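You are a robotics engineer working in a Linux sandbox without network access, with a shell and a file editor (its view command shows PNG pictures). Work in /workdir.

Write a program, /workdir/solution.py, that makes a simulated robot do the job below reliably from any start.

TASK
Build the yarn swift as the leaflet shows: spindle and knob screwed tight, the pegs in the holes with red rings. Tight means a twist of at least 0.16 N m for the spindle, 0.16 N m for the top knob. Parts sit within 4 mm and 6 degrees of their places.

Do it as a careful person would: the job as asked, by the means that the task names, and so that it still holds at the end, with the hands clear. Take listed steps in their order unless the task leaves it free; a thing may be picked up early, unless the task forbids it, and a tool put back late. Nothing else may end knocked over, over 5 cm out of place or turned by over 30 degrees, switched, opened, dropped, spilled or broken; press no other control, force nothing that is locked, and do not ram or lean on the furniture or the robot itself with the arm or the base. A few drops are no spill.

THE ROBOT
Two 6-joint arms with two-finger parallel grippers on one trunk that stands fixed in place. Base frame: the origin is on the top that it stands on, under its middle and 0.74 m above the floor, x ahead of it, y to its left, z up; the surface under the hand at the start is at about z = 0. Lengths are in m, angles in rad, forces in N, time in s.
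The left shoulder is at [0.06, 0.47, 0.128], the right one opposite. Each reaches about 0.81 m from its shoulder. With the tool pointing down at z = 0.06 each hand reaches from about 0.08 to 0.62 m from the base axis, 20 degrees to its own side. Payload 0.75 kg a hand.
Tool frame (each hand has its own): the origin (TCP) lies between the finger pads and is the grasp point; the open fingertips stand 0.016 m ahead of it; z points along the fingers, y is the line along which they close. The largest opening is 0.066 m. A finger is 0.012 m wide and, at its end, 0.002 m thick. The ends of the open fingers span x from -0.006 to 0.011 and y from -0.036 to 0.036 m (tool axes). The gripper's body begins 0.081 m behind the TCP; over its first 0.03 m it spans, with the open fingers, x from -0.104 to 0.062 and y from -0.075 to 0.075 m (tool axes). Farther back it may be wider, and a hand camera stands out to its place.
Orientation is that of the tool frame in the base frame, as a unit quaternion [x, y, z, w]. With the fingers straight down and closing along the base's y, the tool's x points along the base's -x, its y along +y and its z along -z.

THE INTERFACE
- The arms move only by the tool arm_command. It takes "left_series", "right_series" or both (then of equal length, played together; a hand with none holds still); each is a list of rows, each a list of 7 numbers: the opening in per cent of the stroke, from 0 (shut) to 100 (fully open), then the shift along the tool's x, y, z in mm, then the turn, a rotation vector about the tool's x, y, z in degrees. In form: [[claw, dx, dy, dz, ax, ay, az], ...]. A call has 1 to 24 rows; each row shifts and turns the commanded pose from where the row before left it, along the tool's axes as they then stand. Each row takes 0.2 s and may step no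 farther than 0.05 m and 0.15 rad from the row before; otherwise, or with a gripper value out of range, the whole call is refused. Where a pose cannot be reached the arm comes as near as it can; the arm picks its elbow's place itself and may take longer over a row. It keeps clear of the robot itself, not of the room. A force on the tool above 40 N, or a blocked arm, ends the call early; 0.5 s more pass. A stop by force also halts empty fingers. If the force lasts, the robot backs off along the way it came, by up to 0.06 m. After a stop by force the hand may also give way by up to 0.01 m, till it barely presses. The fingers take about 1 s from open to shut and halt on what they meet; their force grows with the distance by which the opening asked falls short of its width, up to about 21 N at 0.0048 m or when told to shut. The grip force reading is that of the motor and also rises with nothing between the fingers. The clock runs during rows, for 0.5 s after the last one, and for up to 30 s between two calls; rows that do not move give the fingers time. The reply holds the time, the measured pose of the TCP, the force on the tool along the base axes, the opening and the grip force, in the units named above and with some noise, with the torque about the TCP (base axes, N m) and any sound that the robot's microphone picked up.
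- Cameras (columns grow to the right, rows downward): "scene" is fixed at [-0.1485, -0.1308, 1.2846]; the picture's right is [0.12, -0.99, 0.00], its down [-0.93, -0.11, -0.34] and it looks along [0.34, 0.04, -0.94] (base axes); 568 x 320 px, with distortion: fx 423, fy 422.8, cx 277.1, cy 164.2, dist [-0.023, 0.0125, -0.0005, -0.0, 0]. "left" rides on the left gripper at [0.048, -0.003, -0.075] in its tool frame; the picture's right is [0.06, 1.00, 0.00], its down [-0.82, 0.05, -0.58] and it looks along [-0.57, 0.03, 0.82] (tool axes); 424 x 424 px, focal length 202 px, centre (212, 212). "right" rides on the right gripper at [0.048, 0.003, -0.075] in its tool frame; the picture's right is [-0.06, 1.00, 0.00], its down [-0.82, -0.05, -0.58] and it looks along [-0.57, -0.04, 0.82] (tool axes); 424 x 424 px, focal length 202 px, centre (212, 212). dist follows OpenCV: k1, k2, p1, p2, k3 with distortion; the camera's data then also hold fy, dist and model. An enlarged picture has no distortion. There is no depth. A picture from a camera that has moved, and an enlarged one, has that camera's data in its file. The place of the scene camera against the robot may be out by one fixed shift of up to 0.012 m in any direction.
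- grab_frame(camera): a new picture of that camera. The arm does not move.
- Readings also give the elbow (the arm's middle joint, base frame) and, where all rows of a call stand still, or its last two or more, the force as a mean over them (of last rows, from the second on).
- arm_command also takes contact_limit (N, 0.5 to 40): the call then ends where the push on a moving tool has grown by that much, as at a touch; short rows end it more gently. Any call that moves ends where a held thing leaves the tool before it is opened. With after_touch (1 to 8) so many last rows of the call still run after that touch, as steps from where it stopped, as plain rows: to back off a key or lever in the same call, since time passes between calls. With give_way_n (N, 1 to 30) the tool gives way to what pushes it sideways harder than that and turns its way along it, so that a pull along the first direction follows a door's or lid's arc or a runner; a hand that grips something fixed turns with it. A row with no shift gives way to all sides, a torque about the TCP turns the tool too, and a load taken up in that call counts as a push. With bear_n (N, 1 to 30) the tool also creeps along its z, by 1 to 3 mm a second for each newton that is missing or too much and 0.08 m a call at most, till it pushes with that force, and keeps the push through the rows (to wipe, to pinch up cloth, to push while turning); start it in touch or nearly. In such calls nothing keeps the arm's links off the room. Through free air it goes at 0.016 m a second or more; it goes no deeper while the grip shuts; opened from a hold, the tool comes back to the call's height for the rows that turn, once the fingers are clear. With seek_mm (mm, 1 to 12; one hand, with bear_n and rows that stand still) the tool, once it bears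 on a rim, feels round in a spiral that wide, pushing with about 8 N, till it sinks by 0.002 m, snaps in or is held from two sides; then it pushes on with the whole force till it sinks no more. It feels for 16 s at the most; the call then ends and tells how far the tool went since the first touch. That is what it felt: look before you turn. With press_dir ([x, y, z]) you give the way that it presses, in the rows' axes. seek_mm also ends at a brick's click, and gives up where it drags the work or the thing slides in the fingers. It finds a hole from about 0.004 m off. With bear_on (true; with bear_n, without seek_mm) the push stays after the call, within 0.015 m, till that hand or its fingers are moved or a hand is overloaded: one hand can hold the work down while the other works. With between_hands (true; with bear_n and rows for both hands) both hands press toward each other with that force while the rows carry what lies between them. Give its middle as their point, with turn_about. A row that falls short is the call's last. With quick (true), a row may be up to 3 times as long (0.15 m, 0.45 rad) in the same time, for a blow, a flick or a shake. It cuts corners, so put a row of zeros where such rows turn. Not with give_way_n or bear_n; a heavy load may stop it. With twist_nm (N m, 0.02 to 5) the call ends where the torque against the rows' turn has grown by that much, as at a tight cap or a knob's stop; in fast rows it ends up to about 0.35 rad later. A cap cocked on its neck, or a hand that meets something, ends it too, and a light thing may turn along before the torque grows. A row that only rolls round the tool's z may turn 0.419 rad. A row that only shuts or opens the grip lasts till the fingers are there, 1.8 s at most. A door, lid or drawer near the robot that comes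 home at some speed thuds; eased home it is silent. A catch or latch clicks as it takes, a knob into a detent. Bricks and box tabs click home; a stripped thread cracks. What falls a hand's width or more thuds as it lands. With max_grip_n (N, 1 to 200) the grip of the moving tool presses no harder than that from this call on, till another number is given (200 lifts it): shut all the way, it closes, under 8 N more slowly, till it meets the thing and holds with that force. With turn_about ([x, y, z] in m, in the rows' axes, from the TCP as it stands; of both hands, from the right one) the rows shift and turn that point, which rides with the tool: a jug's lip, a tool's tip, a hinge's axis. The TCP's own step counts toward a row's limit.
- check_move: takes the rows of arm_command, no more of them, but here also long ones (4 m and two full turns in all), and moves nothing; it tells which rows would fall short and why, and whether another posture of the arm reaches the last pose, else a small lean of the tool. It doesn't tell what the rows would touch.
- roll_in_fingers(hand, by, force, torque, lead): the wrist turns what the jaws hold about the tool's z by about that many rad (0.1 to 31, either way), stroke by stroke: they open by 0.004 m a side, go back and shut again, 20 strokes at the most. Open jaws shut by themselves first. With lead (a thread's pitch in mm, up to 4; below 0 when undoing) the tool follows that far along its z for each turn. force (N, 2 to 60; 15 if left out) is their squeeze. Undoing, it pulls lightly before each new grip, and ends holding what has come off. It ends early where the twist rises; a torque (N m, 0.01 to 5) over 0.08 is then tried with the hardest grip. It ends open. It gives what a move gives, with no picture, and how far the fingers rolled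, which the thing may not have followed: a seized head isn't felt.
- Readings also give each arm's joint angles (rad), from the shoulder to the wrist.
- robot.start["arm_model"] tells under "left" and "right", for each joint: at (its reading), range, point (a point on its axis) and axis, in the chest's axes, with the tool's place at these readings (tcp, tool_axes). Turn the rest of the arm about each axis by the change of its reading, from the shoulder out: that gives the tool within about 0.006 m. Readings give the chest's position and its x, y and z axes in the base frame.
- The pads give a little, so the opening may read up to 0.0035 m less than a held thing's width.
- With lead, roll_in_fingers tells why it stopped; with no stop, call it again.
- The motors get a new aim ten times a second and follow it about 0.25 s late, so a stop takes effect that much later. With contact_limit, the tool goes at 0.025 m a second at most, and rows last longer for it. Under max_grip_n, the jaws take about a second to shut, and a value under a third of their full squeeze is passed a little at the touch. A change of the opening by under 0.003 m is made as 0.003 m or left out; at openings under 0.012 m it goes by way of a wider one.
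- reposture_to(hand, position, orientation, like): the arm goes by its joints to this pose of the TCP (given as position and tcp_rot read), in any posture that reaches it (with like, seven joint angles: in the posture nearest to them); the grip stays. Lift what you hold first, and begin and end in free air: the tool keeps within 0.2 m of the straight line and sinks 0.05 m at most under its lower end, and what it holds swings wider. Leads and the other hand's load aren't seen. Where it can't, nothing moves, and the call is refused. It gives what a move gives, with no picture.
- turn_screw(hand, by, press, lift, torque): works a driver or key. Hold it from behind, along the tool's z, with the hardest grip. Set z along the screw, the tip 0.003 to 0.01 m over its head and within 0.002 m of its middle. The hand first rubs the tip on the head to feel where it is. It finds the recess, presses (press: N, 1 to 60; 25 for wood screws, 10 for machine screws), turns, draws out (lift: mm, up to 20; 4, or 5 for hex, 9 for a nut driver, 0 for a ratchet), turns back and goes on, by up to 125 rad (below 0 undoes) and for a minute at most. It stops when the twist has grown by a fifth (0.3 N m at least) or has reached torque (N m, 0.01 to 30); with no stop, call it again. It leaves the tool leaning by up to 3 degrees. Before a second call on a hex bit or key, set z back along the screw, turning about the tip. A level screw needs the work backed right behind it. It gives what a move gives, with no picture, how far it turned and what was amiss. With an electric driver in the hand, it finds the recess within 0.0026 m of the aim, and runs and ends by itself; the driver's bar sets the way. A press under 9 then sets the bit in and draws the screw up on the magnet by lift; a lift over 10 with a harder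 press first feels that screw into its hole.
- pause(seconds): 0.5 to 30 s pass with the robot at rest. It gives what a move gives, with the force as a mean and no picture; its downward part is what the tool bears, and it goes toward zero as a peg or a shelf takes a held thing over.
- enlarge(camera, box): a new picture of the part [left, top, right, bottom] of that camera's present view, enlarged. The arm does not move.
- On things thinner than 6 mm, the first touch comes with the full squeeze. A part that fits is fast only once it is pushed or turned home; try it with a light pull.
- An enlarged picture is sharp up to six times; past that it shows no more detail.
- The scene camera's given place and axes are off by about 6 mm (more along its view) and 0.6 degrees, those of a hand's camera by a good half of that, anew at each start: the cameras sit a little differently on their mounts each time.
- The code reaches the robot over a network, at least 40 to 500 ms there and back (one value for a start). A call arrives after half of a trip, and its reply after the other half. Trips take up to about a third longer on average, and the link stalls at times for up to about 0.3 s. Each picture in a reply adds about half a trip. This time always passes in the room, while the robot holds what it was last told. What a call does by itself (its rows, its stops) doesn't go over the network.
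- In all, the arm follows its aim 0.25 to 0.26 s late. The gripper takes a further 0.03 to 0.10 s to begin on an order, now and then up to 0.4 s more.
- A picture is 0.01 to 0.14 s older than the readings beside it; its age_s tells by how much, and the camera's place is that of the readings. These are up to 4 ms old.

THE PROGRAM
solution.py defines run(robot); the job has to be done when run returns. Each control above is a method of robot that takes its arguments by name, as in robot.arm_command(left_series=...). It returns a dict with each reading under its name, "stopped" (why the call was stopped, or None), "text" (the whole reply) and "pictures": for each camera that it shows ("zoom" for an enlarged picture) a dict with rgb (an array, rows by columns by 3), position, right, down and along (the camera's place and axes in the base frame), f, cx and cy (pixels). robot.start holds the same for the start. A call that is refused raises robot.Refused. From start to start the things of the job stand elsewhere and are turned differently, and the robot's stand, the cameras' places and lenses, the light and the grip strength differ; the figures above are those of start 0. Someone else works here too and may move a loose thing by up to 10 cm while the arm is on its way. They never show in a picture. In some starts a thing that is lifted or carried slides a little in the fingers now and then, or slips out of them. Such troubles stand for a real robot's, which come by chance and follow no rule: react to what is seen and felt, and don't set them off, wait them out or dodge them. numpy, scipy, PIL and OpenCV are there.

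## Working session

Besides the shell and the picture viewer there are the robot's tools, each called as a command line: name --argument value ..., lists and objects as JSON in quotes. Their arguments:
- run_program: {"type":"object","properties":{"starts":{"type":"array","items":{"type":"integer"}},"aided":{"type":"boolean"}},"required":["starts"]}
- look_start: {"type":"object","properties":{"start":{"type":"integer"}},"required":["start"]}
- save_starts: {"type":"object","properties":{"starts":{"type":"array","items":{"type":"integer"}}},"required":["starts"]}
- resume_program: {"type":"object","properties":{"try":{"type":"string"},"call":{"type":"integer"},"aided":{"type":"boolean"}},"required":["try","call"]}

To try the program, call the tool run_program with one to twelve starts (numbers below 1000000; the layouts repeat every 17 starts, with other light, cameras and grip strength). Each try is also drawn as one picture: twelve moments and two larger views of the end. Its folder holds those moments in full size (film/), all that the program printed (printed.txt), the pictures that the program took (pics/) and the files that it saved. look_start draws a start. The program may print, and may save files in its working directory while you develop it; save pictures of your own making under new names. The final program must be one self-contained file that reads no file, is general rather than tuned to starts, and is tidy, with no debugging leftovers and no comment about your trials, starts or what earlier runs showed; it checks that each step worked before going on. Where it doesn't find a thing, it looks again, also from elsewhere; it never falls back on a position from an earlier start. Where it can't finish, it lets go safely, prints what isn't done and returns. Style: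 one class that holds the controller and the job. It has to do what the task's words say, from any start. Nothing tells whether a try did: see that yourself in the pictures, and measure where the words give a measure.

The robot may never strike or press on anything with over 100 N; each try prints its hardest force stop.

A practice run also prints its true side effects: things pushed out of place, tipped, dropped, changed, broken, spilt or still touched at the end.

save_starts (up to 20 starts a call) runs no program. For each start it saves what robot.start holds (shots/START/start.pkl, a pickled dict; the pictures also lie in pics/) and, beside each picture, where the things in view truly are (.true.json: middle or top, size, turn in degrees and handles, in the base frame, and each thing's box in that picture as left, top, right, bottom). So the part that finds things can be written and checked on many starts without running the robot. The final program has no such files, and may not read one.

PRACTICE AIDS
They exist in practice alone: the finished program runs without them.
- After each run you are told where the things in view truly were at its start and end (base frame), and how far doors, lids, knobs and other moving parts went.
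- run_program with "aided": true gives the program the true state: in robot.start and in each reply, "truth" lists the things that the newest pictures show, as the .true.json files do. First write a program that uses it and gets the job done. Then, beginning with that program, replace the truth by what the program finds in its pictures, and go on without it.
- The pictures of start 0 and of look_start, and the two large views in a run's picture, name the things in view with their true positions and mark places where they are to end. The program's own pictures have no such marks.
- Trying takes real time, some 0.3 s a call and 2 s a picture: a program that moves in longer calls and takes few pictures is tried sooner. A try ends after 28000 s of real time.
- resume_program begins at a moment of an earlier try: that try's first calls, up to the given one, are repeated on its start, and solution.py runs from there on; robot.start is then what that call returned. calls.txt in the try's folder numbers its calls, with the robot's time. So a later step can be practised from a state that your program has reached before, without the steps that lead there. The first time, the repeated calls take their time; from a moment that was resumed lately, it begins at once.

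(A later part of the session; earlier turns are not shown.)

```bash
cd /workdir; wc -l src/*.py; cat tools/build.sh; cat dev/cfg.json; ls runs | tail -30
```

```text
   188 src/a_geometry.py
   180 src/b_shapes.py
    51 src/c_vision.py
    98 src/c_x.py
   221 src/c_y.py
   424 src/d_motion.py
   142 src/e_find.py
   218 src/f_plan.py
   121 src/g_handle.py
   454 src/h_job.py
    55 src/i_run.py
  2152 total
#!/bin/bash
cat /workdir/src/[a-z]_*.py > /workdir/dev/swift.py
{"recover": 1, "troubles": 7, "real": 4500, "75": {"drop": ["spindle", "washer", "pale arm", "dark arm", "knob", "peg"], "troubles": 8}, "76": {"drop": ["spindle", "washer", "pale arm", "dark arm", "knob", "peg"], "troubles": 8}, "79": {"drop": ["spindle", "washer", "pale arm", "dark arm", "knob", "peg"], "troubles": 8}, "81": {"drop": ["spindle", "washer", "pale arm", "dark arm", "knob", "peg"], "troubles": 8}}030_start61
030_start62
030_start69
030_start71
031_start63
031_start64
031_start65
031_start66
031_start67
031_start68
031_start70
031_start72
031_start73
031_start75
031_start76
031_start79
032_start63
033_start0
034_start63
034_start75
034_start76
034_start79
034_start81
034_start85
034_start86
034_start87
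034_start88
034_start89
034_start91
034_start94
```

```bash
cd /workdir; cat src/a_*.py src/b_*.py
```

```text
"""Builds the yarn swift of the leaflet with two arms and their hand cameras.

The arms first calibrate themselves from pictures of the table. Every part is
then found by its colour, measured by fitting its edges, picked with a planned
grip, measured again in the fingers and put in its place. Lengths are in m and
angles in rad; poses are 4 x 4 matrices.
"""
import contextlib
import itertools
import re
from types import SimpleNamespace as Record

import cv2
import numpy as np
from scipy.spatial.transform import Rotation

MM = 0.001
DEG = np.pi / 180
UP = np.array([0.0, 0.0, 1.0])
SIDES = {"right": -1, "left": 1}
OTHER = {"right": "left", "left": "right"}


# ---------------------------------------------------------------- geometry

def turn(axis, angle):
    """The pose that turns by angle about the x, y or z axis."""
    i, j = {"x": (1, 2), "y": (2, 0), "z": (0, 1)}[axis]
    pose = np.eye(4)
    pose[i, i] = pose[j, j] = np.cos(angle)
    pose[j, i] = np.sin(angle)
    pose[i, j] = -pose[j, i]
    return pose


def shift(x, y, z):
    pose = np.eye(4)
    pose[:3, 3] = x, y, z
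    return pose


def nudge(step):
    """The pose of a shift and a rotation vector, six numbers in all."""
    pose = shift(*step[:3])
    pose[:3, :3] = Rotation.from_rotvec(step[3:]).as_matrix()
    return pose


def step_of(pose):
    return np.r_[pose[:3, 3], Rotation.from_matrix(pose[:3, :3]).as_rotvec()]


def invert(pose):
    result = np.eye(4)
    result[:3, :3] = pose[:3, :3].T
    result[:3, 3] = -pose[:3, 3] @ pose[:3, :3]
    return result


def carry(pose, points):
    return np.asarray(points) @ pose[:3, :3].T + pose[:3, 3]


def unit(vectors):
    return vectors / (np.linalg.norm(vectors, axis=-1, keepdims=True) + 1e-12)


def pointing(point, yaw, pitch=0.0):
    """A tool pose that points down and leans by pitch toward the direction yaw."""
    return shift(*point) @ turn("z", yaw) @ turn("y", np.pi - pitch)


def yaw_of(pose):
    return np.arctan2(pose[1, 0], pose[0, 0])


def tilt_of(pose):
    return np.arccos(np.clip(pose[2, 2], -1, 1))


def block(pose, x, y, z, rounded=False):
    """An obstacle: a box with these spans in pose, or the upright cylinder in it."""
    low, high = np.array([x, y, z], float).T
    return invert(pose @ shift(*(low + high) / 2)), (high - low) / 2, rounded


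def column(pose, radius, z):
    return block(pose, (-radius, radius), (-radius, radius), z, True)


def all_distances(blocks, points):
    """For each block the signed distance of each point from it."""
    frames, halves, rounded = (np.array(item) for item in zip(*blocks))
    local = np.abs(points @ frames[:, :3, :3].transpose(0, 2, 1) + frames[:, None, :3, 3])
    local[rounded, :, 0] = np.hypot(local[rounded, :, 0], local[rounded, :, 1])
    local[rounded, :, 1] = 0
    over = local - halves[:, None]
    outside = np.sqrt((np.maximum(over, 0) ** 2).sum(2))
    return outside + np.minimum(over.max(2), 0)


def distances(blocks, points):
    return all_distances(blocks, points).min(0)


# --------------------------------------------------------------- the robot

UPPER_ARM, ELBOW_BEND, FOREARM, HAND = 0.3059, 0.1959, 0.3, 0.1997
FRICTION = np.array([7, 9, 6, 6, 5, 6]) * 1e-3  # how far each joint trails its command
FULL_GAP = 66 * MM
FINGERTIP = np.array([2.5, 0, 16]) * MM


def shoulder(hand):
    return np.array([0.06, 0.47 * SIDES[hand], 0.128])


def forward(hand, q):
    """The tool pose for heading, shoulder, elbow and the three wrist angles."""
    upper = shift(*shoulder(hand)) @ turn("z", q[0]) @ turn("y", q[1] + ELBOW_BEND)
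    lower = upper @ shift(0, 0, UPPER_ARM) @ turn("y", q[2] - ELBOW_BEND)
    wrist = lower @ shift(0, 0, FOREARM) @ turn("z", q[3]) @ turn("y", q[4])
    return wrist @ turn("z", q[5]) @ shift(0, 0, HAND)


def joints_for(hand, pose):
    """The joint angles with the elbow up; beyond reach, those of the stretched arm."""
    x, y, z = pose[:3, 3] - HAND * pose[:3, 2] - shoulder(hand)
    heading, out = np.arctan2(y, x), np.hypot(x, y)
    span = np.clip(np.hypot(out, z), 0.05, UPPER_ARM + FOREARM - 1e-6)
    lean = np.arctan2(out, z) - np.arccos((UPPER_ARM**2 + span**2 - FOREARM**2) / (2 * UPPER_ARM * span))
    bend = np.arccos((span**2 - UPPER_ARM**2 - FOREARM**2) / (2 * UPPER_ARM * FOREARM))
    wrist = (turn("z", heading) @ turn("y", lean + bend))[:3, :3].T @ pose[:3, :3]
    return np.array([heading, lean - ELBOW_BEND, bend + ELBOW_BEND, np.arctan2(wrist[1, 2], wrist[0, 2]),
                     np.arccos(np.clip(wrist[2, 2], -1, 1)), np.arctan2(wrist[2, 1], -wrist[2, 0])])


def joint_range(hand):
    """The part of the joints' ranges that is used; the trunk limits the inward heading."""
    heading = (-1.0, 1.32) if hand == "right" else (-1.32, 1.0)
    return np.array([heading, (-1.0, 1.17), (0.5, 2.85), (-2.6, 2.6), (0.2, 2.12), (-2.92, 2.92)]).T


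def hand_balls():
    """Balls (x, y, z, radius) that cover one finger, and those that cover the hand's body."""
    finger = []
    for z, low, high, radius in ((14.5, -4, 9, 1.5), (10, -6, 10, 2.5), (5, -8, 11, 3.5), (-2, -11, 13, 5),
                                 (-10, -15, 15, 7), (-20, -19, 17, 10), (-33, -26, 23, 12),
                                 (-48, -30, 28, 14), (-64, -30, 28, 14)):
        finger += [(x, radius, z, radius) for x in np.linspace(low + radius, high - radius, 3)]
    body = [(x, y, -87, 15) for x in (-21, -2, 17) for y in np.linspace(-62, 62, 7)]
    body += [(50, 0, -82, 17), (33, 0, -95, 15), (-45, 0, -115, 20)]
    body += [(x, y, z, 20) for x in (-94, -72) for y in (-9, 9) for z in (-111, -122)]
    body += [(-8, 0, -120, 33), (0, 0, -150, 40), (0, 0, -180, 42), (0, 0, -205, 42)]
    return np.array(finger) * MM, np.array(body) * MM


FINGER_BALLS, BODY_BALLS = hand_balls()


def tool_balls(tool, gap):
    finger = FINGER_BALLS + [0, gap / 2, 0, 0]
    balls = np.vstack([finger, finger * [1, -1, 1, 1], BODY_BALLS])
    return np.c_[carry(tool, balls[:, :3]), balls[:, 3]]


def arm_balls(hand, q, gap):
    """Balls that cover the whole arm, and the tool pose."""
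    tool = forward(hand, q)
    elbow = shoulder(hand) + UPPER_ARM * (turn("z", q[0]) @ turn("y", q[1] + ELBOW_BEND))[:3, 2]
    wrist = tool[:3, 3] - HAND * tool[:3, 2]
    links = np.vstack([np.linspace(wrist, elbow, 8), np.linspace(elbow, shoulder(hand), 8)[1:4]])
    return np.vstack([tool_balls(tool, gap), np.c_[links, np.full(len(links), 0.042)]]), tool


def robot_blocks():
    """The camera post and the arms' bases."""
    blocks = [column(np.eye(4), 0.055, (0, 0.1)), column(np.eye(4), 0.03, (0, 1.0))]
    for hand in SIDES:
        base = shift(*shoulder(hand)[:2], 0)
        blocks += [column(base, 0.11, (0, 0.035)), column(base, 0.065, (0, 0.19))]
    return blocks


def ball_distance(first, second):
    """The least distance between two sets of balls."""
    square = (first[:, :3]**2).sum(1)[:, None] + (second[:, :3]**2).sum(1) - 2 * first[:, :3] @ second[:, :3].T
    return (np.sqrt(np.maximum(square, 0)) - first[:, 3:] - second[:, 3]).min()


# --------------------------------------------------------------- the parts

def ring_points(centre, radius, count):
    angles = (np.arange(count) + 0.5) * 2 * np.pi / count
    radial = np.c_[np.cos(angles), np.sin(angles), np.zeros(count)]
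    return np.asarray(centre) + radius * radial, np.cross(UP, radial)


def line_points(start, end, spacing):
    count = max(2, int(np.linalg.norm(end - start) / spacing))
    points = start + np.outer((np.arange(count) + 0.5) / count, end - start)
    return points, np.tile(unit(end - start), (count, 1))


def turned(colour, profile, columns, bore=0.0, marks=(), smooth=()):
    """A round part from its outline (radius, z) and the circles marked on it, all in mm.

    The corners of the outline that are listed as smooth show only where they stand against the background."""
    profile, bore = np.array(profile) * MM, bore * MM
    circles = [ring_points([0, 0, z], r, int(np.clip(r / MM * 3, 16, 90)))
               for r, z in [*profile, *np.reshape(marks, (-1, 2)) * MM]]

    def inside(points):
        radius = np.hypot(points[..., 0], points[..., 1]) + 0.1 * MM
        return (radius < np.interp(points[..., 2], profile[:, 1], profile[:, 0], -1, -1)) & (radius > bore)

    def edges(eye):
        found = list(circles)
        for index in smooth:
            points, tangents = circles[index]
            free = ~inside(points + 4 * MM * unit(points - eye))
            found[index] = points[free], tangents[free]
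        for (r0, z0), (r1, z1) in zip(profile, profile[1:]):
            grazing = (r0 + (r1 - r0) * (eye[2] - z0) / max(z1 - z0, 1e-9)) / np.hypot(*eye[:2])
            if z1 - z0 > MM and abs(grazing) < 1:
                for angle in np.arctan2(eye[1], eye[0]) + np.array([-1, 1]) * np.arccos(grazing):
                    radial = np.array([np.cos(angle), np.sin(angle), 0])
                    found.append(line_points(r0 * radial + z0 * UP, r1 * radial + z1 * UP, 1.5 * MM))
        return [np.vstack(item) for item in zip(*found)]

    height = profile[-1, 1]
    skin = [ring_points([0, 0, z * MM], r * MM, max(8, int(r / 2.3)))[0] for r, low, high in columns
            for z in np.linspace(low, high, 2 + int((high - low) / 15))]
    return Record(colour=colour, inside=inside, edges=edges, round=True, skin=np.vstack(skin),
                  middle=height / 2 * UP, size=np.hypot(height / 2, profile[:, 0].max()),
                  blocks=lambda pose: [column(pose, r * MM, (low * MM, high * MM)) for r, low, high in columns])


def plank(colour, length, width, height, holes=(), notch=None):
    """A flat part that lies along x, with holes (x, radius) and a notch (from z, to z), all in mm."""
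    x, y, z = length / 2 * MM, width / 2 * MM, height * MM
    holes = np.reshape(holes, (-1, 2)) * MM
    low, high = np.array(notch or (0, 0)) * MM
    half = 15.5 * MM if notch else 0
    floor, mouth = (low, high) if low else (high, low)
    outline = [(-x, z - mouth), (-x, mouth), (-half, mouth), (-half, floor)][:4 if notch else 2] if notch \
        else [(-x, 0), (-x, z)]
    outline += [(-a, b) for a, b in outline[::-1]]
    lines = [((a, side, b), (c, side, d)) for (a, b), (c, d) in zip(outline, np.roll(outline, 1, 0))
             for side in (-y, y)] + [((a, -y, b), (a, y, b)) for a, b in outline]
    found = [line_points(np.array(a), np.array(b), max(2 * MM, abs(a[0] - b[0]) / 40)) for a, b in lines]
    for at, radius in holes:
        faces = (floor, z - mouth) if notch and at == 0 else (0, z)
        found += [ring_points([at, 0, face], radius, 24 if at == 0 else 12) for face in faces]
    found = [np.vstack(item) for item in zip(*found)]

    def inside(points):
        along, across, up = np.abs(points[..., 0]), np.abs(points[..., 1]), points[..., 2]
        solid = (along < x) & (across < y) & (up > 0) & (up < z) & ~((along < half) & (up > low) & (up < high))
        for at, radius in holes:
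            solid &= np.hypot(points[..., 0] - at, across) > radius + 0.1 * MM
        return solid

    skin = np.array(list(itertools.product(np.linspace(-x, x, int(length / 14)), (-y, y), (0, z))))
    return Record(colour=colour, inside=inside, edges=lambda eye: found, round=False, skin=skin,
                  middle=z / 2 * UP, size=np.hypot(x, y),
                  blocks=lambda pose: [block(pose, (-x, x), (-y, y), (0, z))])


def joined(things):
    """One shape, in the axes of the first, for things that are fixed to each other."""
    parts = [(thing.shape, invert(things[0].pose) @ thing.pose) for thing in things]

    def edges(eye):
        found = [(pose, *shape.edges(carry(invert(pose), eye))) for shape, pose in parts]
        return (np.vstack([carry(pose, points) for pose, points, _ in found]),
                np.vstack([tangents @ pose[:3, :3].T for pose, _, tangents in found]))

    return Record(edges=edges, middle=things[0].shape.middle,
                  inside=lambda points: np.any([shape.inside(carry(invert(pose), points)) for shape, pose in parts], 0))


ARMS = ("pale arm", "dark arm")
FOOT_TOP = 34 * MM
PEG_HOLES = [side * at * MM for side in (-1, 1) for at in (120, 150, 180)]
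ARM_HOLES = [(0, 5.3)] + [(at / MM, 4.7) for at in PEG_HOLES]
SHAPES = {
    "foot": turned("pale", [(75, 0), (75, 27), (67, 34)], [(75, 0, 34)], marks=[(8, 34), (4, 34)], smooth=(0, 1, 2)),
    "spindle": turned("brown", [(3, 0), (4, 1.5), (4, 10.3), (14.5, 10.3), (14.5, 31.5), (5, 31.5), (5, 59), (4, 59),
                                (4, 67.5), (3, 69)], [(4, 0, 10), (15, 10, 32), (5, 32, 69)]),
    "washer": turned("white", [(16, 0.8), (16, 6.8), (15, 8)], [(16, 0, 8)], 5.5, [(5.5, 7), (6, 8)]),
    "pale arm": plank("pale", 400, 30, 18, ARM_HOLES, (9, 18)),
    "dark arm": plank("brown", 400, 30, 18, ARM_HOLES, (0, 9)),
    "knob": turned("red", [(14.35, 0), (14.7, 18.5), (11.75, 24)], [(15, 0, 24)], marks=[(4.3, 0), (14.6, 12.5)],
                   smooth=(1,)),
    "peg": turned("pale", [(4.75, 0), (4.75, 16), (8, 16), (8, 88), (10.4, 93.7), (10.4, 100), (6, 106)],
                  [(5, 0, 16), (8, 16, 88), (10.5, 88, 106)]),
    "rack": plank("pale", 150, 60, 24),
}


def resting(name, height, tilt=0.0):
    """The part's pose with its middle at this height (mm) over the origin, tipped by tilt (degrees) about x."""
    return shift(0, 0, height * MM) @ turn("x", tilt * DEG) @ shift(*-SHAPES[name].middle)


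def leaning(name, tilt, slope=0.0):
    """The part's pose with its lowest point on the table, tipped by tilt about x and by slope about y (degrees)."""
    pose = turn("y", slope * DEG) @ resting(name, 0, tilt)
    return shift(0, 0, -carry(pose, SHAPES[name].skin)[:, 2].min()) @ pose


ARM_RESTS = [(21, 0), (9, 0), (27, 90), (27, -90), (15, 90), (15, -90), (18, 30), (18, -30), (21, 180), (9, 180)]
RESTS = {name: [resting(name, *rest) for rest in rests] for name, rests in {
    "foot": [(17, 0)], "rack": [(12, 0)], "pale arm": ARM_RESTS, "dark arm": ARM_RESTS,
    "peg": [(61, 0), (9, 88)], "spindle": [(14.5, 90), (12, 104), (18, 76), (34.5, 0)],
    "knob": [(12, 0), (12, 180), (14.5, 90)], "washer": [(4, 0), (16, 90)]}.items()}
# How a part may lie after a fall: on top of a rack or the foot, or leaning on something.
ARM_LEANS = [(tilt, side * slope) for tilt in (0, 90) for slope in (3, 6, 10, 15, 22) for side in (-1, 1)]
ODD_RESTS = {name: [shift(0, 0, floor) @ leaning(name, tilt) for floor in (24 * MM, FOOT_TOP) for tilt in tilts]
             + [leaning(name, *lean) for lean in leans] for name, (tilts, leans) in {
    "pale arm": ((0, 90), ARM_LEANS), "dark arm": ((0, 90), ARM_LEANS),
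    "peg": ((88,), [(tilt,) for tilt in (20, 45, 60, 75, 105, 120, 135)]),
    "spindle": ((0, 76, 90, 104), [(tilt,) for tilt in (35, 55, 125, 145)]),
    "knob": ((0, 90, 180), [(45,), (135,)]), "washer": ((0,), [(25,), (50,), (70,)])}.items()}


def grips(width, place, pitches, ahead=0.0, rolls=(0,), final=True, cost=0.0):
    """Tool poses in a part's axes that hold its point place (mm) this far ahead of the TCP, at several pitches."""
    return [Record(width=width * MM, final=final, cost=cost + 0.006 * abs(pitch) * final,
                   tool=shift(*np.array(place) * MM) @ turn("x", roll * DEG) @ turn("y", (180 - pitch) * DEG)
                   @ shift(-FINGERTIP[0] * (pitch != 0), 0, -(ahead + 4 * abs(np.sin(2 * pitch * DEG))) * MM))
            for pitch in pitches for roll in rolls]


ARM_GRIPS = (grips(30, (32, 0, 9), (0, -12, 12, -25, 25, -38), 10)
             + grips(18, (45, 0, 9), (0, -20, 20, -35), 9, (90, -90), False)
             + grips(30, (45, 0, 9), (0, -20, 20, -35), 10, (180,), False))
GRIPS = {
    "spindle": grips(29, (0, 0, 21), (0,), 13) + grips(29, (0, 0, 17), (90, -90, 108, -108, 125, -125), 5, final=False)
    + grips(10, (0, 0, 49), (90, -90, 65, -65), 8, final=False, cost=1.0),
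    "washer": grips(32, (0, 0, 4.5), (0, -12, 12, -24, 24, -36, 36, -48, 48), 13),
    "pale arm": ARM_GRIPS,
    "dark arm": ARM_GRIPS,
    "knob": grips(29, (0, 0, 12), (0,), 8) + grips(29, (0, 0, 12), (-15, 15, -30, 30, -45, 45, 90, -90), 6, final=False)
    + grips(29, (0, 0, 9), (180, 155, -155), 10, final=False),
    "peg": grips(21, (0, 0, 97), (0, -12, 15, 30, 42), 4) + grips(16, (0, 0, 58), (55, -70, -90), 9, cost=0.4)
    + grips(16, (0, 0, 58), (90,), 9, final=False),
}
# Where the fingertips may press on a large thing to drag it, from its middle.
PRESS_SPOTS = {"foot": np.vstack([ring_points([0, 0, 0], radius, 16)[0] for radius in (0.04, 0.06)]),
               **dict.fromkeys(ARMS, np.outer([-0.19, -0.15, -0.1, -0.06, -0.025, 0.025, 0.06, 0.1, 0.15, 0.19], (1, 0, 0)))}


def seat(height, depth, nose=0.0, yaw=0.0):
    """Where a part sits on the foot (a peg: on its hole), how deep it goes on, and how high its leading end is; in mm."""
    return Record(place=shift(0, 0, height * MM) @ turn("z", yaw), depth=depth * MM, nose=nose * MM * UP)


SEATS = {"spindle": seat(24, 10), "washer": seat(56, 37), "pale arm": seat(64, 29), "dark arm": seat(64, 20, 9, np.pi / 2),
         "knob": seat(83, 10), "peg": seat(2, 16)}
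STROKE = 5.2  # how far the wrist rolls in one stroke
PITCH = 1.25 * MM
TIGHT = 0.22  # N m beyond the torque that is read while a screw runs free
RUNNING_PRESS = 4  # N
GIVE = np.array([0.3, 0.3, 0.7]) * MM  # how far the command is moved for each N that is read too much
SCREWS = ("spindle", "knob")
ROCKING = (0, -2 * DEG, 2 * DEG)  # how an arm may tilt on the spindle
```

```bash
cd /workdir; cat src/c_*.py
```

```text
# ------------------------------------------------------------------ vision

def project(picture, points):
    """Pixel places (column, row) and depths of points."""
    local = carry(invert(picture.camera), points)
    depth = np.maximum(local[..., 2:], 1e-3)
    return local[..., :2] / depth * picture.f + picture.centre, local[..., 2]


def features(picture):
    """Rays, in the camera's axes, and descriptors of the picture's key points outside the robot."""
    bright = cv2.erode(cv2.medianBlur(picture.rgb.max(2), 9), np.ones((9, 9))) > 70
    sift = cv2.SIFT_create(1500, contrastThreshold=0.012)
    keys, marks = sift.detectAndCompute(cv2.cvtColor(picture.rgb, cv2.COLOR_RGB2GRAY), bright.astype(np.uint8))
    if len(keys) < 2:
        return np.zeros((2, 3)), np.zeros((2, 128))
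    places = (np.array([key.pt for key in keys]) - 0.25 - picture.centre) / picture.f
    return unit(np.c_[places, np.ones(len(keys))]), np.sqrt(marks / marks.sum(1, keepdims=True))


def meet(cameras, matches):
    """For matched rays: where they meet, their depths, the sine between them and how far they miss, as an angle."""
    first, second = (cameras[matches[:, k].astype(int)] for k in (0, 1))
    ray_a = np.einsum("nij,nj->ni", first[:, :3, :3], matches[:, 2:5])
    ray_b = np.einsum("nij,nj->ni", second[:, :3, :3], matches[:, 5:8])
    base = second[:, :3, 3] - first[:, :3, 3]
    normal, plane_a, plane_b = np.cross(ray_a, ray_b), np.cross(base, ray_a), np.cross(base, ray_b)
    square = (normal**2).sum(1) + 1e-12
    depths = np.array([(plane_b * normal).sum(1), (plane_a * normal).sum(1)]) / square
    miss = (plane_a * ray_b).sum(1) / np.sqrt((plane_a**2 + plane_b**2).sum(1) + 1e-12)
    return first[:, :3, 3] + ray_a * depths[0, :, None], depths, np.sqrt(square), miss


def match_pictures(pictures):
    """Rows of (picture, picture, ray, ray) for key points that two pictures share."""
    found = [features(picture) for picture in pictures]
    cameras = np.array([picture.camera for picture in pictures])
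    rows = [np.zeros((0, 8))]
    for i, j in itertools.combinations(range(len(pictures)), 2):
        gaps = 1 - found[i][1] @ found[j][1].T
        best, runner_up = np.partition(gaps, 1, axis=1)[:, :2].T
        nearest = gaps.argmin(1)
        kept = np.flatnonzero((best < 0.56 * runner_up) & (gaps.argmin(0)[nearest] == np.arange(len(gaps))))
        matches = np.c_[np.tile((i, j), (len(kept), 1)), found[i][0][kept], found[j][0][nearest[kept]]]
        _, depths, sine, miss = meet(cameras, matches)
        likely = (np.abs(miss) < 0.12) & (depths.min(0) > 0.12) & (depths.max(0) < 1) & (sine > 0.1)
        if likely.sum() >= 10:
            rows.append(matches[likely])
    return np.vstack(rows)


def sample(image, places):
    """The image's values at pixel places, which may lie between pixels."""
    flat = places.reshape(len(places), -1, 2).astype(np.float32)
    values = cv2.remap(image, flat, None, cv2.INTER_LINEAR, borderMode=cv2.BORDER_REPLICATE)
    return values.reshape(places.shape[:-1] + image.shape[2:])


def in_view(picture, points, blocks=()):
    """Which points lie in the picture and behind neither the robot nor the blocks."""
    places, depth = project(picture, points)
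    shown = (depth > 0.02) & (places.min(1) > 2) & (places.max(1) < len(picture.rgb) - 3)
    eye = picture.camera[:3, 3]
    rays, balls = points[shown] - eye, picture.robot[:, :3] - eye
    along = unit(rays) @ balls.T
    hidden = ((balls**2).sum(1) - along**2 < picture.robot[:, 3]**2) & (along < np.linalg.norm(rays, axis=1)[:, None])
    hidden = (hidden & (along > 0.03)).any(1)
    if len(blocks) and len(rays):
        steps = points[shown, None] - unit(rays)[:, None] * np.linspace(0.006, 0.15, 16)[:, None]
        middle = steps.mean(0)
        near = all_distances(blocks, middle).min(1) < np.linalg.norm(steps - middle, axis=2).max()
        if near.any():
            gaps = distances(list(itertools.compress(blocks, near)), steps.reshape(-1, 3))
            hidden |= (gaps.reshape(len(rays), -1) < 0).any(1)
    shown[shown] = ~hidden
    return shown


def outline(picture, shape, pose, blocks=()):
    """Points of the shape's edges that the picture shows, and their tangents, in the shape's axes."""
    eye = carry(invert(pose), picture.camera[:3, 3])
    points, tangents = shape.edges(eye)
    steps = points[:, None] + unit(eye - points)[:, None] * np.geomspace(0.5 * MM, 0.15, 26)[:, None]
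    shown = ~shape.inside(steps).any(1)
    shown[shown] = in_view(picture, carry(pose, points[shown]), blocks)
    return points[shown], tangents[shown]


def drawn(picture, pose, points, tangents):
    """The pixel places and depths of edge points, and the edges' normals in the picture."""
    places, depth = project(picture, carry(pose, points))
    along = project(picture, carry(pose, points + 1e-4 * tangents))[0] - places
    return places, depth, unit(along)[:, ::-1] * (1, -1)


def nearest_edges(picture, places, normals, reach):
    """How far along its normal each place lies from a clear edge, and how clear and near that is (0 to 1)."""
    stride = max(1.0, np.median(reach) / 4)
    steps = np.arange(-10, 11) * stride
    tangents = normals[:, None, None, ::-1] * (1, -1)
    grid = places[:, None, None] + normals[:, None, None] * steps[:, None, None] \
        + tangents * np.linspace(-2, 2, 5)[:, None] * stride
    profile = sample(picture.tone, grid).mean(2)
    slope = np.linalg.norm(profile[:, 2:] - profile[:, :-2], axis=2)
    before, peak, after = slope[:, :-2], slope[:, 1:-1], slope[:, 2:]
    offsets = steps[2:-2] + 0.5 * stride * (before - after) / np.minimum(before - 2 * peak + after, -1e-6)
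    weights = ((peak >= before) & (peak > after)) * peak**2 / (peak**2 + 0.08**2)
    weights = weights * np.exp(-0.5 * (offsets / reach[:, None])**2)
    best = np.arange(len(places)), weights.argmax(1)
    return offsets[best], weights[best]


def fit(pictures, shape, pose, spread, reach=3 * MM, blocks=(), frame=None):
    """Move the shape till its edges lie on those of the pictures. Returns its pose and how well they do (0 to 1).

    spread tells how far it may shift along and turn about the axes of frame (else upright ones in its middle)."""
    frame = shift(*carry(pose, shape.middle)) if frame is None else frame
    first, values, quality = pose, np.zeros(6), 0.0
    spread = np.asarray(spread, float)
    for index, width in enumerate(np.r_[np.geomspace(reach, 0.3 * MM, 10), 0.3 * MM, 0.3 * MM]):
        if index % 4 == 0:
            outlines = [(picture, *outline(picture, shape, pose, blocks)) for picture in pictures]
        normal, pull, found = np.eye(6), -values, []
        for picture, points, tangents in outlines:
            if len(points) < 5:
                continue
            places, depth, normals = drawn(picture, pose, points, tangents)
            pixels = np.maximum(width * picture.f / depth, 0.8)
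            offsets, weights = nearest_edges(picture, places, normals, pixels)
            across = np.c_[normals, -(normals * (places - picture.centre)).sum(1) / picture.f]
            across = across * (picture.f / depth)[:, None] @ picture.camera[:3, :3].T @ frame[:3, :3]
            slopes = np.c_[across, np.cross(carry(invert(frame) @ pose, points), across)] * spread
            scaled = slopes.T * weights / pixels**2 * min(1, 60 / len(points))
            normal, pull = normal + scaled @ slopes, pull + scaled @ offsets
            found.append(weights)
        if not found:
            return first, 0.0
        values = values + np.linalg.solve(normal, pull)
        pose = frame @ nudge(values * spread) @ invert(frame) @ first
        quality = np.concatenate(found).sum() / (sum(map(len, found)) + 10)
    return pose, quality


def best_fit(pictures, shape, poses, spread, reaches, blocks=(), frame=None):
    """The best of the fits from each of the poses and with each of the reaches (mm); near ties go to the earlier one."""
    fits = [fit(pictures, shape, pose, spread, reach * MM, blocks, frame) for pose in poses for reach in reaches]
    return next(item for item in fits if item[1] >= max(quality for _, quality in fits) - 0.005)


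COLOURS = ("unknown", "table", "white", "pale", "brown", "red")
DIM, FAIR, CLEAR, PLAIN = 0.25, 0.36, 0.56, 0.7  # grades for how well a part is seen
CLOSE_UP_GRADES = {"rack": FAIR, "spindle": FAIR}
CELL = 4 * MM
LEVELS = np.array([4, 9, 15, 21, 27, 38, 48, 62, 78, 96]) * MM


def table_tone(pictures):
    """The table's colour in the pictures of one camera."""
    spots = np.array(list(itertools.product(np.linspace(0.1, 0.45, 15), np.linspace(-0.55, 0.3, 30), [0])))
    tones = [sample(item.tone, project(item, spots[in_view(item, spots)])[0]) for item in pictures
             if in_view(item, spots).any()]
    tones = np.vstack(tones)
    redness = tones[:, 0] - tones[:, 1]
    return np.median(tones[redness < np.quantile(redness, 0.2) + 0.06], 0)


def colours(tone, table):
    """For each pixel its index in COLOURS."""
    tone = np.log(np.exp(tone) - 21) - np.log(np.exp(table) - 21)
    light, red, blue = tone[..., 1], tone[..., 0] - tone[..., 1], tone[..., 2] - tone[..., 1]
    rules = {"red": red > 0.65, "brown": (red > 0.25) & (blue + 1.5 * red > 0.4 + 0.15 * np.maximum(light + 0.4, 0)),
             "pale": (red > 0.2) & (blue < -0.03),
             "unknown": light < np.where(red < 0.06, -1.1, -0.55), "table": red < 0.07}
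    return np.select(list(rules.values()), [COLOURS.index(name) for name in rules], COLOURS.index("white"))


def vote(pictures, low, counts):
    """For a grid of points over the table: how often the pictures show each colour there."""
    axes = [start + CELL * np.arange(count) for start, count in zip(low, counts)] + [LEVELS]
    points = np.stack(np.meshgrid(*axes, indexing="ij"), -1)
    votes = np.zeros((points.size // 3, len(COLOURS)), np.float32)
    for picture in pictures:
        places, depth = project(picture, points.reshape(-1, 3))
        seen = np.flatnonzero((np.abs(places - len(picture.rgb) / 2).max(1) < len(picture.rgb) / 2 - 1) & (depth < 0.7))
        across, down = np.rint(places[seen]).astype(int).T
        votes[seen, colours(picture.tone, picture.table)[down, across]] += np.minimum(1, (0.3 / depth[seen])**2)
    return Record(low=np.array(low), votes=votes.reshape(points.shape[:3] + (-1,)))


def template(shape, rest):
    """Points inside the resting part and points close round it."""
    corners = carry(rest, shape.skin)
    spots = [np.arange(a - 10 * MM, b + 10 * MM, 2 * MM) for a, b in zip(corners.min(0)[:2], corners.max(0)[:2])]
    points = np.stack(np.meshgrid(*spots, LEVELS, indexing="ij"), -1)
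    solid = shape.inside(carry(invert(rest), points)).astype(np.uint8)
    near, far = (cv2.dilate(solid, cv2.getStructuringElement(cv2.MORPH_ELLIPSE, (size, size))) for size in (5, 9))
    chosen = (points[solid > 0], points[far > near])
    return [item[np.random.default_rng(0).permutation(len(item))[:120]] for item in chosen]


def candidates(grid, name, taken, rests):
    """Poses outside the blocks taken where the votes look like the part in one of these rests, the best first."""
    shape, votes = SHAPES[name], grid.votes
    own, table = votes[..., COLOURS.index(shape.colour)], votes[..., COLOURS.index("table")]
    solid = votes[..., 2:].sum(-1)
    share = own / (own + table + 0.3 * (solid - own) + 0.3)
    body = 0.7 * share + 0.3 * solid / (solid + table + 0.3)

    def look_up(volume, points, cells, yaws):
        spun = (points[:, 0] + 1j * points[:, 1]) * np.exp(1j * yaws)[..., None] / CELL
        x, y = (np.clip(np.rint(part).astype(np.int32) + cells[..., k, None], 0, volume.shape[k] - 1)
                for k, part in enumerate((spun.real, spun.imag)))
        return volume[x, y, LEVELS.searchsorted(points[:, 2])]

    found = []
    for rank, rest in enumerate(rests):
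        inner, outer = template(shape, rest)
        core = np.median(inner, 0) if shape.round else carry(rest, shape.middle)
        inner, outer = (points - core * (1, 1, 0) for points in (inner, outer))
        seeds = np.argwhere(share[:, :, np.abs(LEVELS - core[2]).argmin()] > 0.3).astype(np.int32)
        seeds = seeds[distances(taken, np.c_[grid.low + seeds * CELL, np.full(len(seeds), core[2])]) > 3 * MM]
        period = 2 * np.pi if shape.round else np.pi
        yaws = np.arange(0, period, min(0.2, 7 * MM / shape.size))[:1 if shape.round and abs(rest[2, 2]) > 0.99 else None]
        rough = np.array([look_up(body, inner[:16], seeds, yaw).mean(1) - 0.5 * look_up(share, outer[:8], seeds, yaw).mean(1)
                          for yaw in yaws])
        turns, places = np.unravel_index(np.argsort(-rough, None)[:4000], rough.shape)
        cells, yaws = seeds[places], yaws[turns]
        round_it = np.sort(look_up(share, outer, cells, yaws), 1)
        scores = look_up(body, inner, cells, yaws).mean(1) - 0.4 * (round_it.mean(1) + round_it[:, 90:].mean(1))
        for _ in range(6):
            if len(scores) and scores.max() > 0.05:
                best = scores.argmax()
                pose = shift(*grid.low + cells[best] * CELL, 0) @ turn("z", yaws[best]) @ shift(*-core[:2], 0) @ rest
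                found.append((scores[best] - 0.15 * (rank > 0), pose))
                near = np.linalg.norm(cells - cells[best], axis=1) * CELL < 0.012 + 0.3 * shape.size
                scores[near & (np.cos((yaws - yaws[best]) * 2 * np.pi / period) > 0.85)] = 0
    return [pose for _, pose in sorted(found, key=lambda item: -item[0])]


def colour_share(pictures, shape, pose, blocks):
    """How much of the part, where it should be seen, has its colour and not the table's."""
    points = np.random.default_rng(0).uniform(shape.skin.min(0), shape.skin.max(0), (300, 3))
    points = carry(pose, points[shape.inside(points)])
    counts = np.zeros(len(COLOURS))
    for picture in pictures:
        across, down = np.rint(project(picture, points[in_view(picture, points, blocks)])[0]).astype(int).T
        counts += np.bincount(colours(picture.tone[down, across], picture.table), minlength=len(COLOURS))
    own, table = counts[COLOURS.index(shape.colour)], counts[COLOURS.index("table")]
    return own / (own + table + 0.4 * (counts[2:].sum() - own) + 1)


def halo_share(pictures, shape, pose):
    """How much of the part's colour shows close round it."""
    points = ring_points(carry(pose, shape.middle), shape.size + 6 * MM, 40)[0]
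    shown = [colours(sample(item.tone, project(item, points)[0]), item.table)[in_view(item, points, shape.blocks(pose))]
             for item in pictures]
    shown = np.concatenate([[], *shown])
    return (shown == COLOURS.index(shape.colour)).sum() / (len(shown) + 1)


def best_views(pictures, shape, pose, blocks, count=5):
    points = carry(pose, shape.skin[::1 + len(shape.skin) // 24] * 0.9 + shape.middle * 0.1)
    worth = [in_view(item, points, blocks).mean() * item.f / np.linalg.norm(points.mean(0) - item.camera[:3, 3])
             for item in pictures]
    return [pictures[index] for index in np.argsort(worth)[::-1][:count] if worth[index] > 0]


def grade(pictures, shape, pose, blocks, tries=0, sway=0.03):
    """Fit a resting part from pose and from places close by. Returns its pose and how well it shows (0 to 1)."""
    random = np.random.default_rng(0)
    spread = [0.01, 0.01, 0.003, sway, sway, 0.1]
    best, quality = fit(pictures, shape, pose, spread, blocks=blocks)
    for _ in range(tries):
        step = best[:3, :3] @ (random.normal(size=3) * (2 * MM + 0.025 * np.ptp(shape.skin, axis=0)))
        other = fit(pictures, shape, shift(*step * (1, 1, 0.3)) @ best, spread, blocks=blocks)
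        if other[1] > quality + 0.02:
            best, quality = other
    if shape.colour in ("white", "red"):
        quality *= 1 - halo_share(pictures, shape, best)
    return best, quality * colour_share(pictures, shape, best, blocks)


def find(pictures, name, guesses, blocks):
    """The pose, near one of the guessed ones, in which the pictures show the part best, and its grade."""
    shape, best = SHAPES[name], (None, 0.0)
    for index, pose in enumerate(guesses):
        views = best_views(pictures, shape, pose, blocks)
        pose, score = grade(views, shape, pose, blocks)
        if score > best[1] - 0.1 and 0.15 < score < CLEAR:
            pose, score = grade(views, shape, pose, blocks, 4, 0.1)
        if score > best[1] + 0.04:
            best = pose, score
        if best[1] > CLEAR - 0.01 * index:
            break
    return best


def leaflets(points):
    """Blocks for the tall flat things among the points, reaching away from the robot."""
    points = points[(points[:, 2] > 0.035) & (points[:, 2] < 0.45) & (points[:, 0] > 0.2) & (points[:, 0] < 0.85)]
    random, blocks = np.random.default_rng(0), []
    while len(points) > 40 and len(blocks) < 3:
        a, b, c = points[random.integers(len(points), size=(3, 600))]
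        normals = unit(np.cross(b - a, c - a))
        close = (np.abs(points @ normals.T - (a * normals).sum(1)) < 3 * MM) * (np.abs(normals[:, 2]) < 0.85)
        close = close[:, (close.sum(0) * (np.abs(normals).sum(1) > 0.5)).argmax()]
        if close.sum() < 40:
            break
        middle = np.median(points[close], 0)
        normal = np.linalg.svd(points[close] - points[close].mean(0), full_matrices=False)[2][2]
        normal *= np.sign(normal[:2] @ -middle[:2])
        side = unit(np.cross(UP, normal))
        frame = shift(*points[close].mean(0))
        frame[:3, :3] = np.transpose([side, np.cross(normal, side), normal])
        low, high = np.quantile(carry(invert(frame), points[close]), (0.004, 0.996), axis=0)
        blocks.append(block(frame, (low[0] - 0.04, high[0] + 0.04), (-0.5, high[1] + 0.04), (-0.2, 0.003)))
        points = points[distances(blocks, points) > 0.015]
    return blocks


def describe(shape, pose):
    return np.r_[carry(pose, shape.middle) / MM, yaw_of(pose) / DEG, tilt_of(pose) / DEG].round(1)


def upright_spin(shape, pose):
    """The same pose of a round part, spun so that its y axis is level."""
    return pose @ turn("z", np.arctan2(pose[2, 1], pose[2, 0])) if shape.round and abs(pose[2, 2]) < 0.95 else pose


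def rolled(thing, angle):
    middle = shift(*thing.shape.middle)
    return thing.pose @ middle @ turn("x", angle) @ invert(middle)


def other_rests(thing):
    """The thing's pose, and the other ways in which it could rest at the same place."""
    shape, pose = thing.shape, thing.pose
    lying = shape.round and abs(pose[2, 2]) < 0.7
    yaw = np.arctan2(pose[0, 2], -pose[1, 2]) if lying else yaw_of(pose)
    place = shift(*carry(pose, shape.middle)[:2], FOOT_TOP * (carry(pose, shape.skin)[:, 2].min() > 0.028)) @ turn("z", yaw)
    if thing.name in ARMS and abs(pose[2, 0]) > 0.03:
        return [rolled(thing, angle * DEG) for angle in range(0, 360, 30)]
    return [pose] + [place @ rest for rest in RESTS[thing.name] if lying or not shape.round or abs(rest[2, 2]) > 0.7]


def notch_evidence(pictures, shape, pose, blocks):
    """How many of the edge points round an arm's notch the pictures confirm, less those that they don't."""
    total = 0.0
    for picture in pictures:
        points, tangents = outline(picture, shape, pose, blocks)
        near = np.abs(points[:, 0]) < 17 * MM
        if near.any():
            places, depth, normals = drawn(picture, pose, points[near], tangents[near])
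            total += (nearest_edges(picture, places, normals, np.maximum(0.5 * MM * picture.f / depth, 0.8))[1] - 0.35).sum()
    return total / max(len(pictures), 1)


def how_arm_lies(pictures, shape, poses, blocks):
    """The pose, about one of the poses, in which the pictures show an arm and its notch best."""
    guesses = [shift(*side * MM * unit(np.cross(UP, pose[:3, 0]))) @ pose for pose in poses for side in (0, -7, 7)]
    fits = [fit(pictures, shape, pose, (0.01, 0.01, 0.003, 0.03, 0.03, 0.1), 6 * MM, blocks) for pose in guesses]
    return max(fits, key=lambda item: item[1] + 0.01 * notch_evidence(pictures, shape, item[0], blocks))[0]


def right_way_up(pictures, thing, blocks):
    """The thing's pose or that pose turned over, whichever the pictures show better."""
    graded = [grade(pictures, thing.shape, pose, blocks, 2) for pose in (thing.pose, rolled(thing, np.pi))]
    return max(graded, key=lambda item: item[1] + 0.02 * item[0][2, 2])[0]
```

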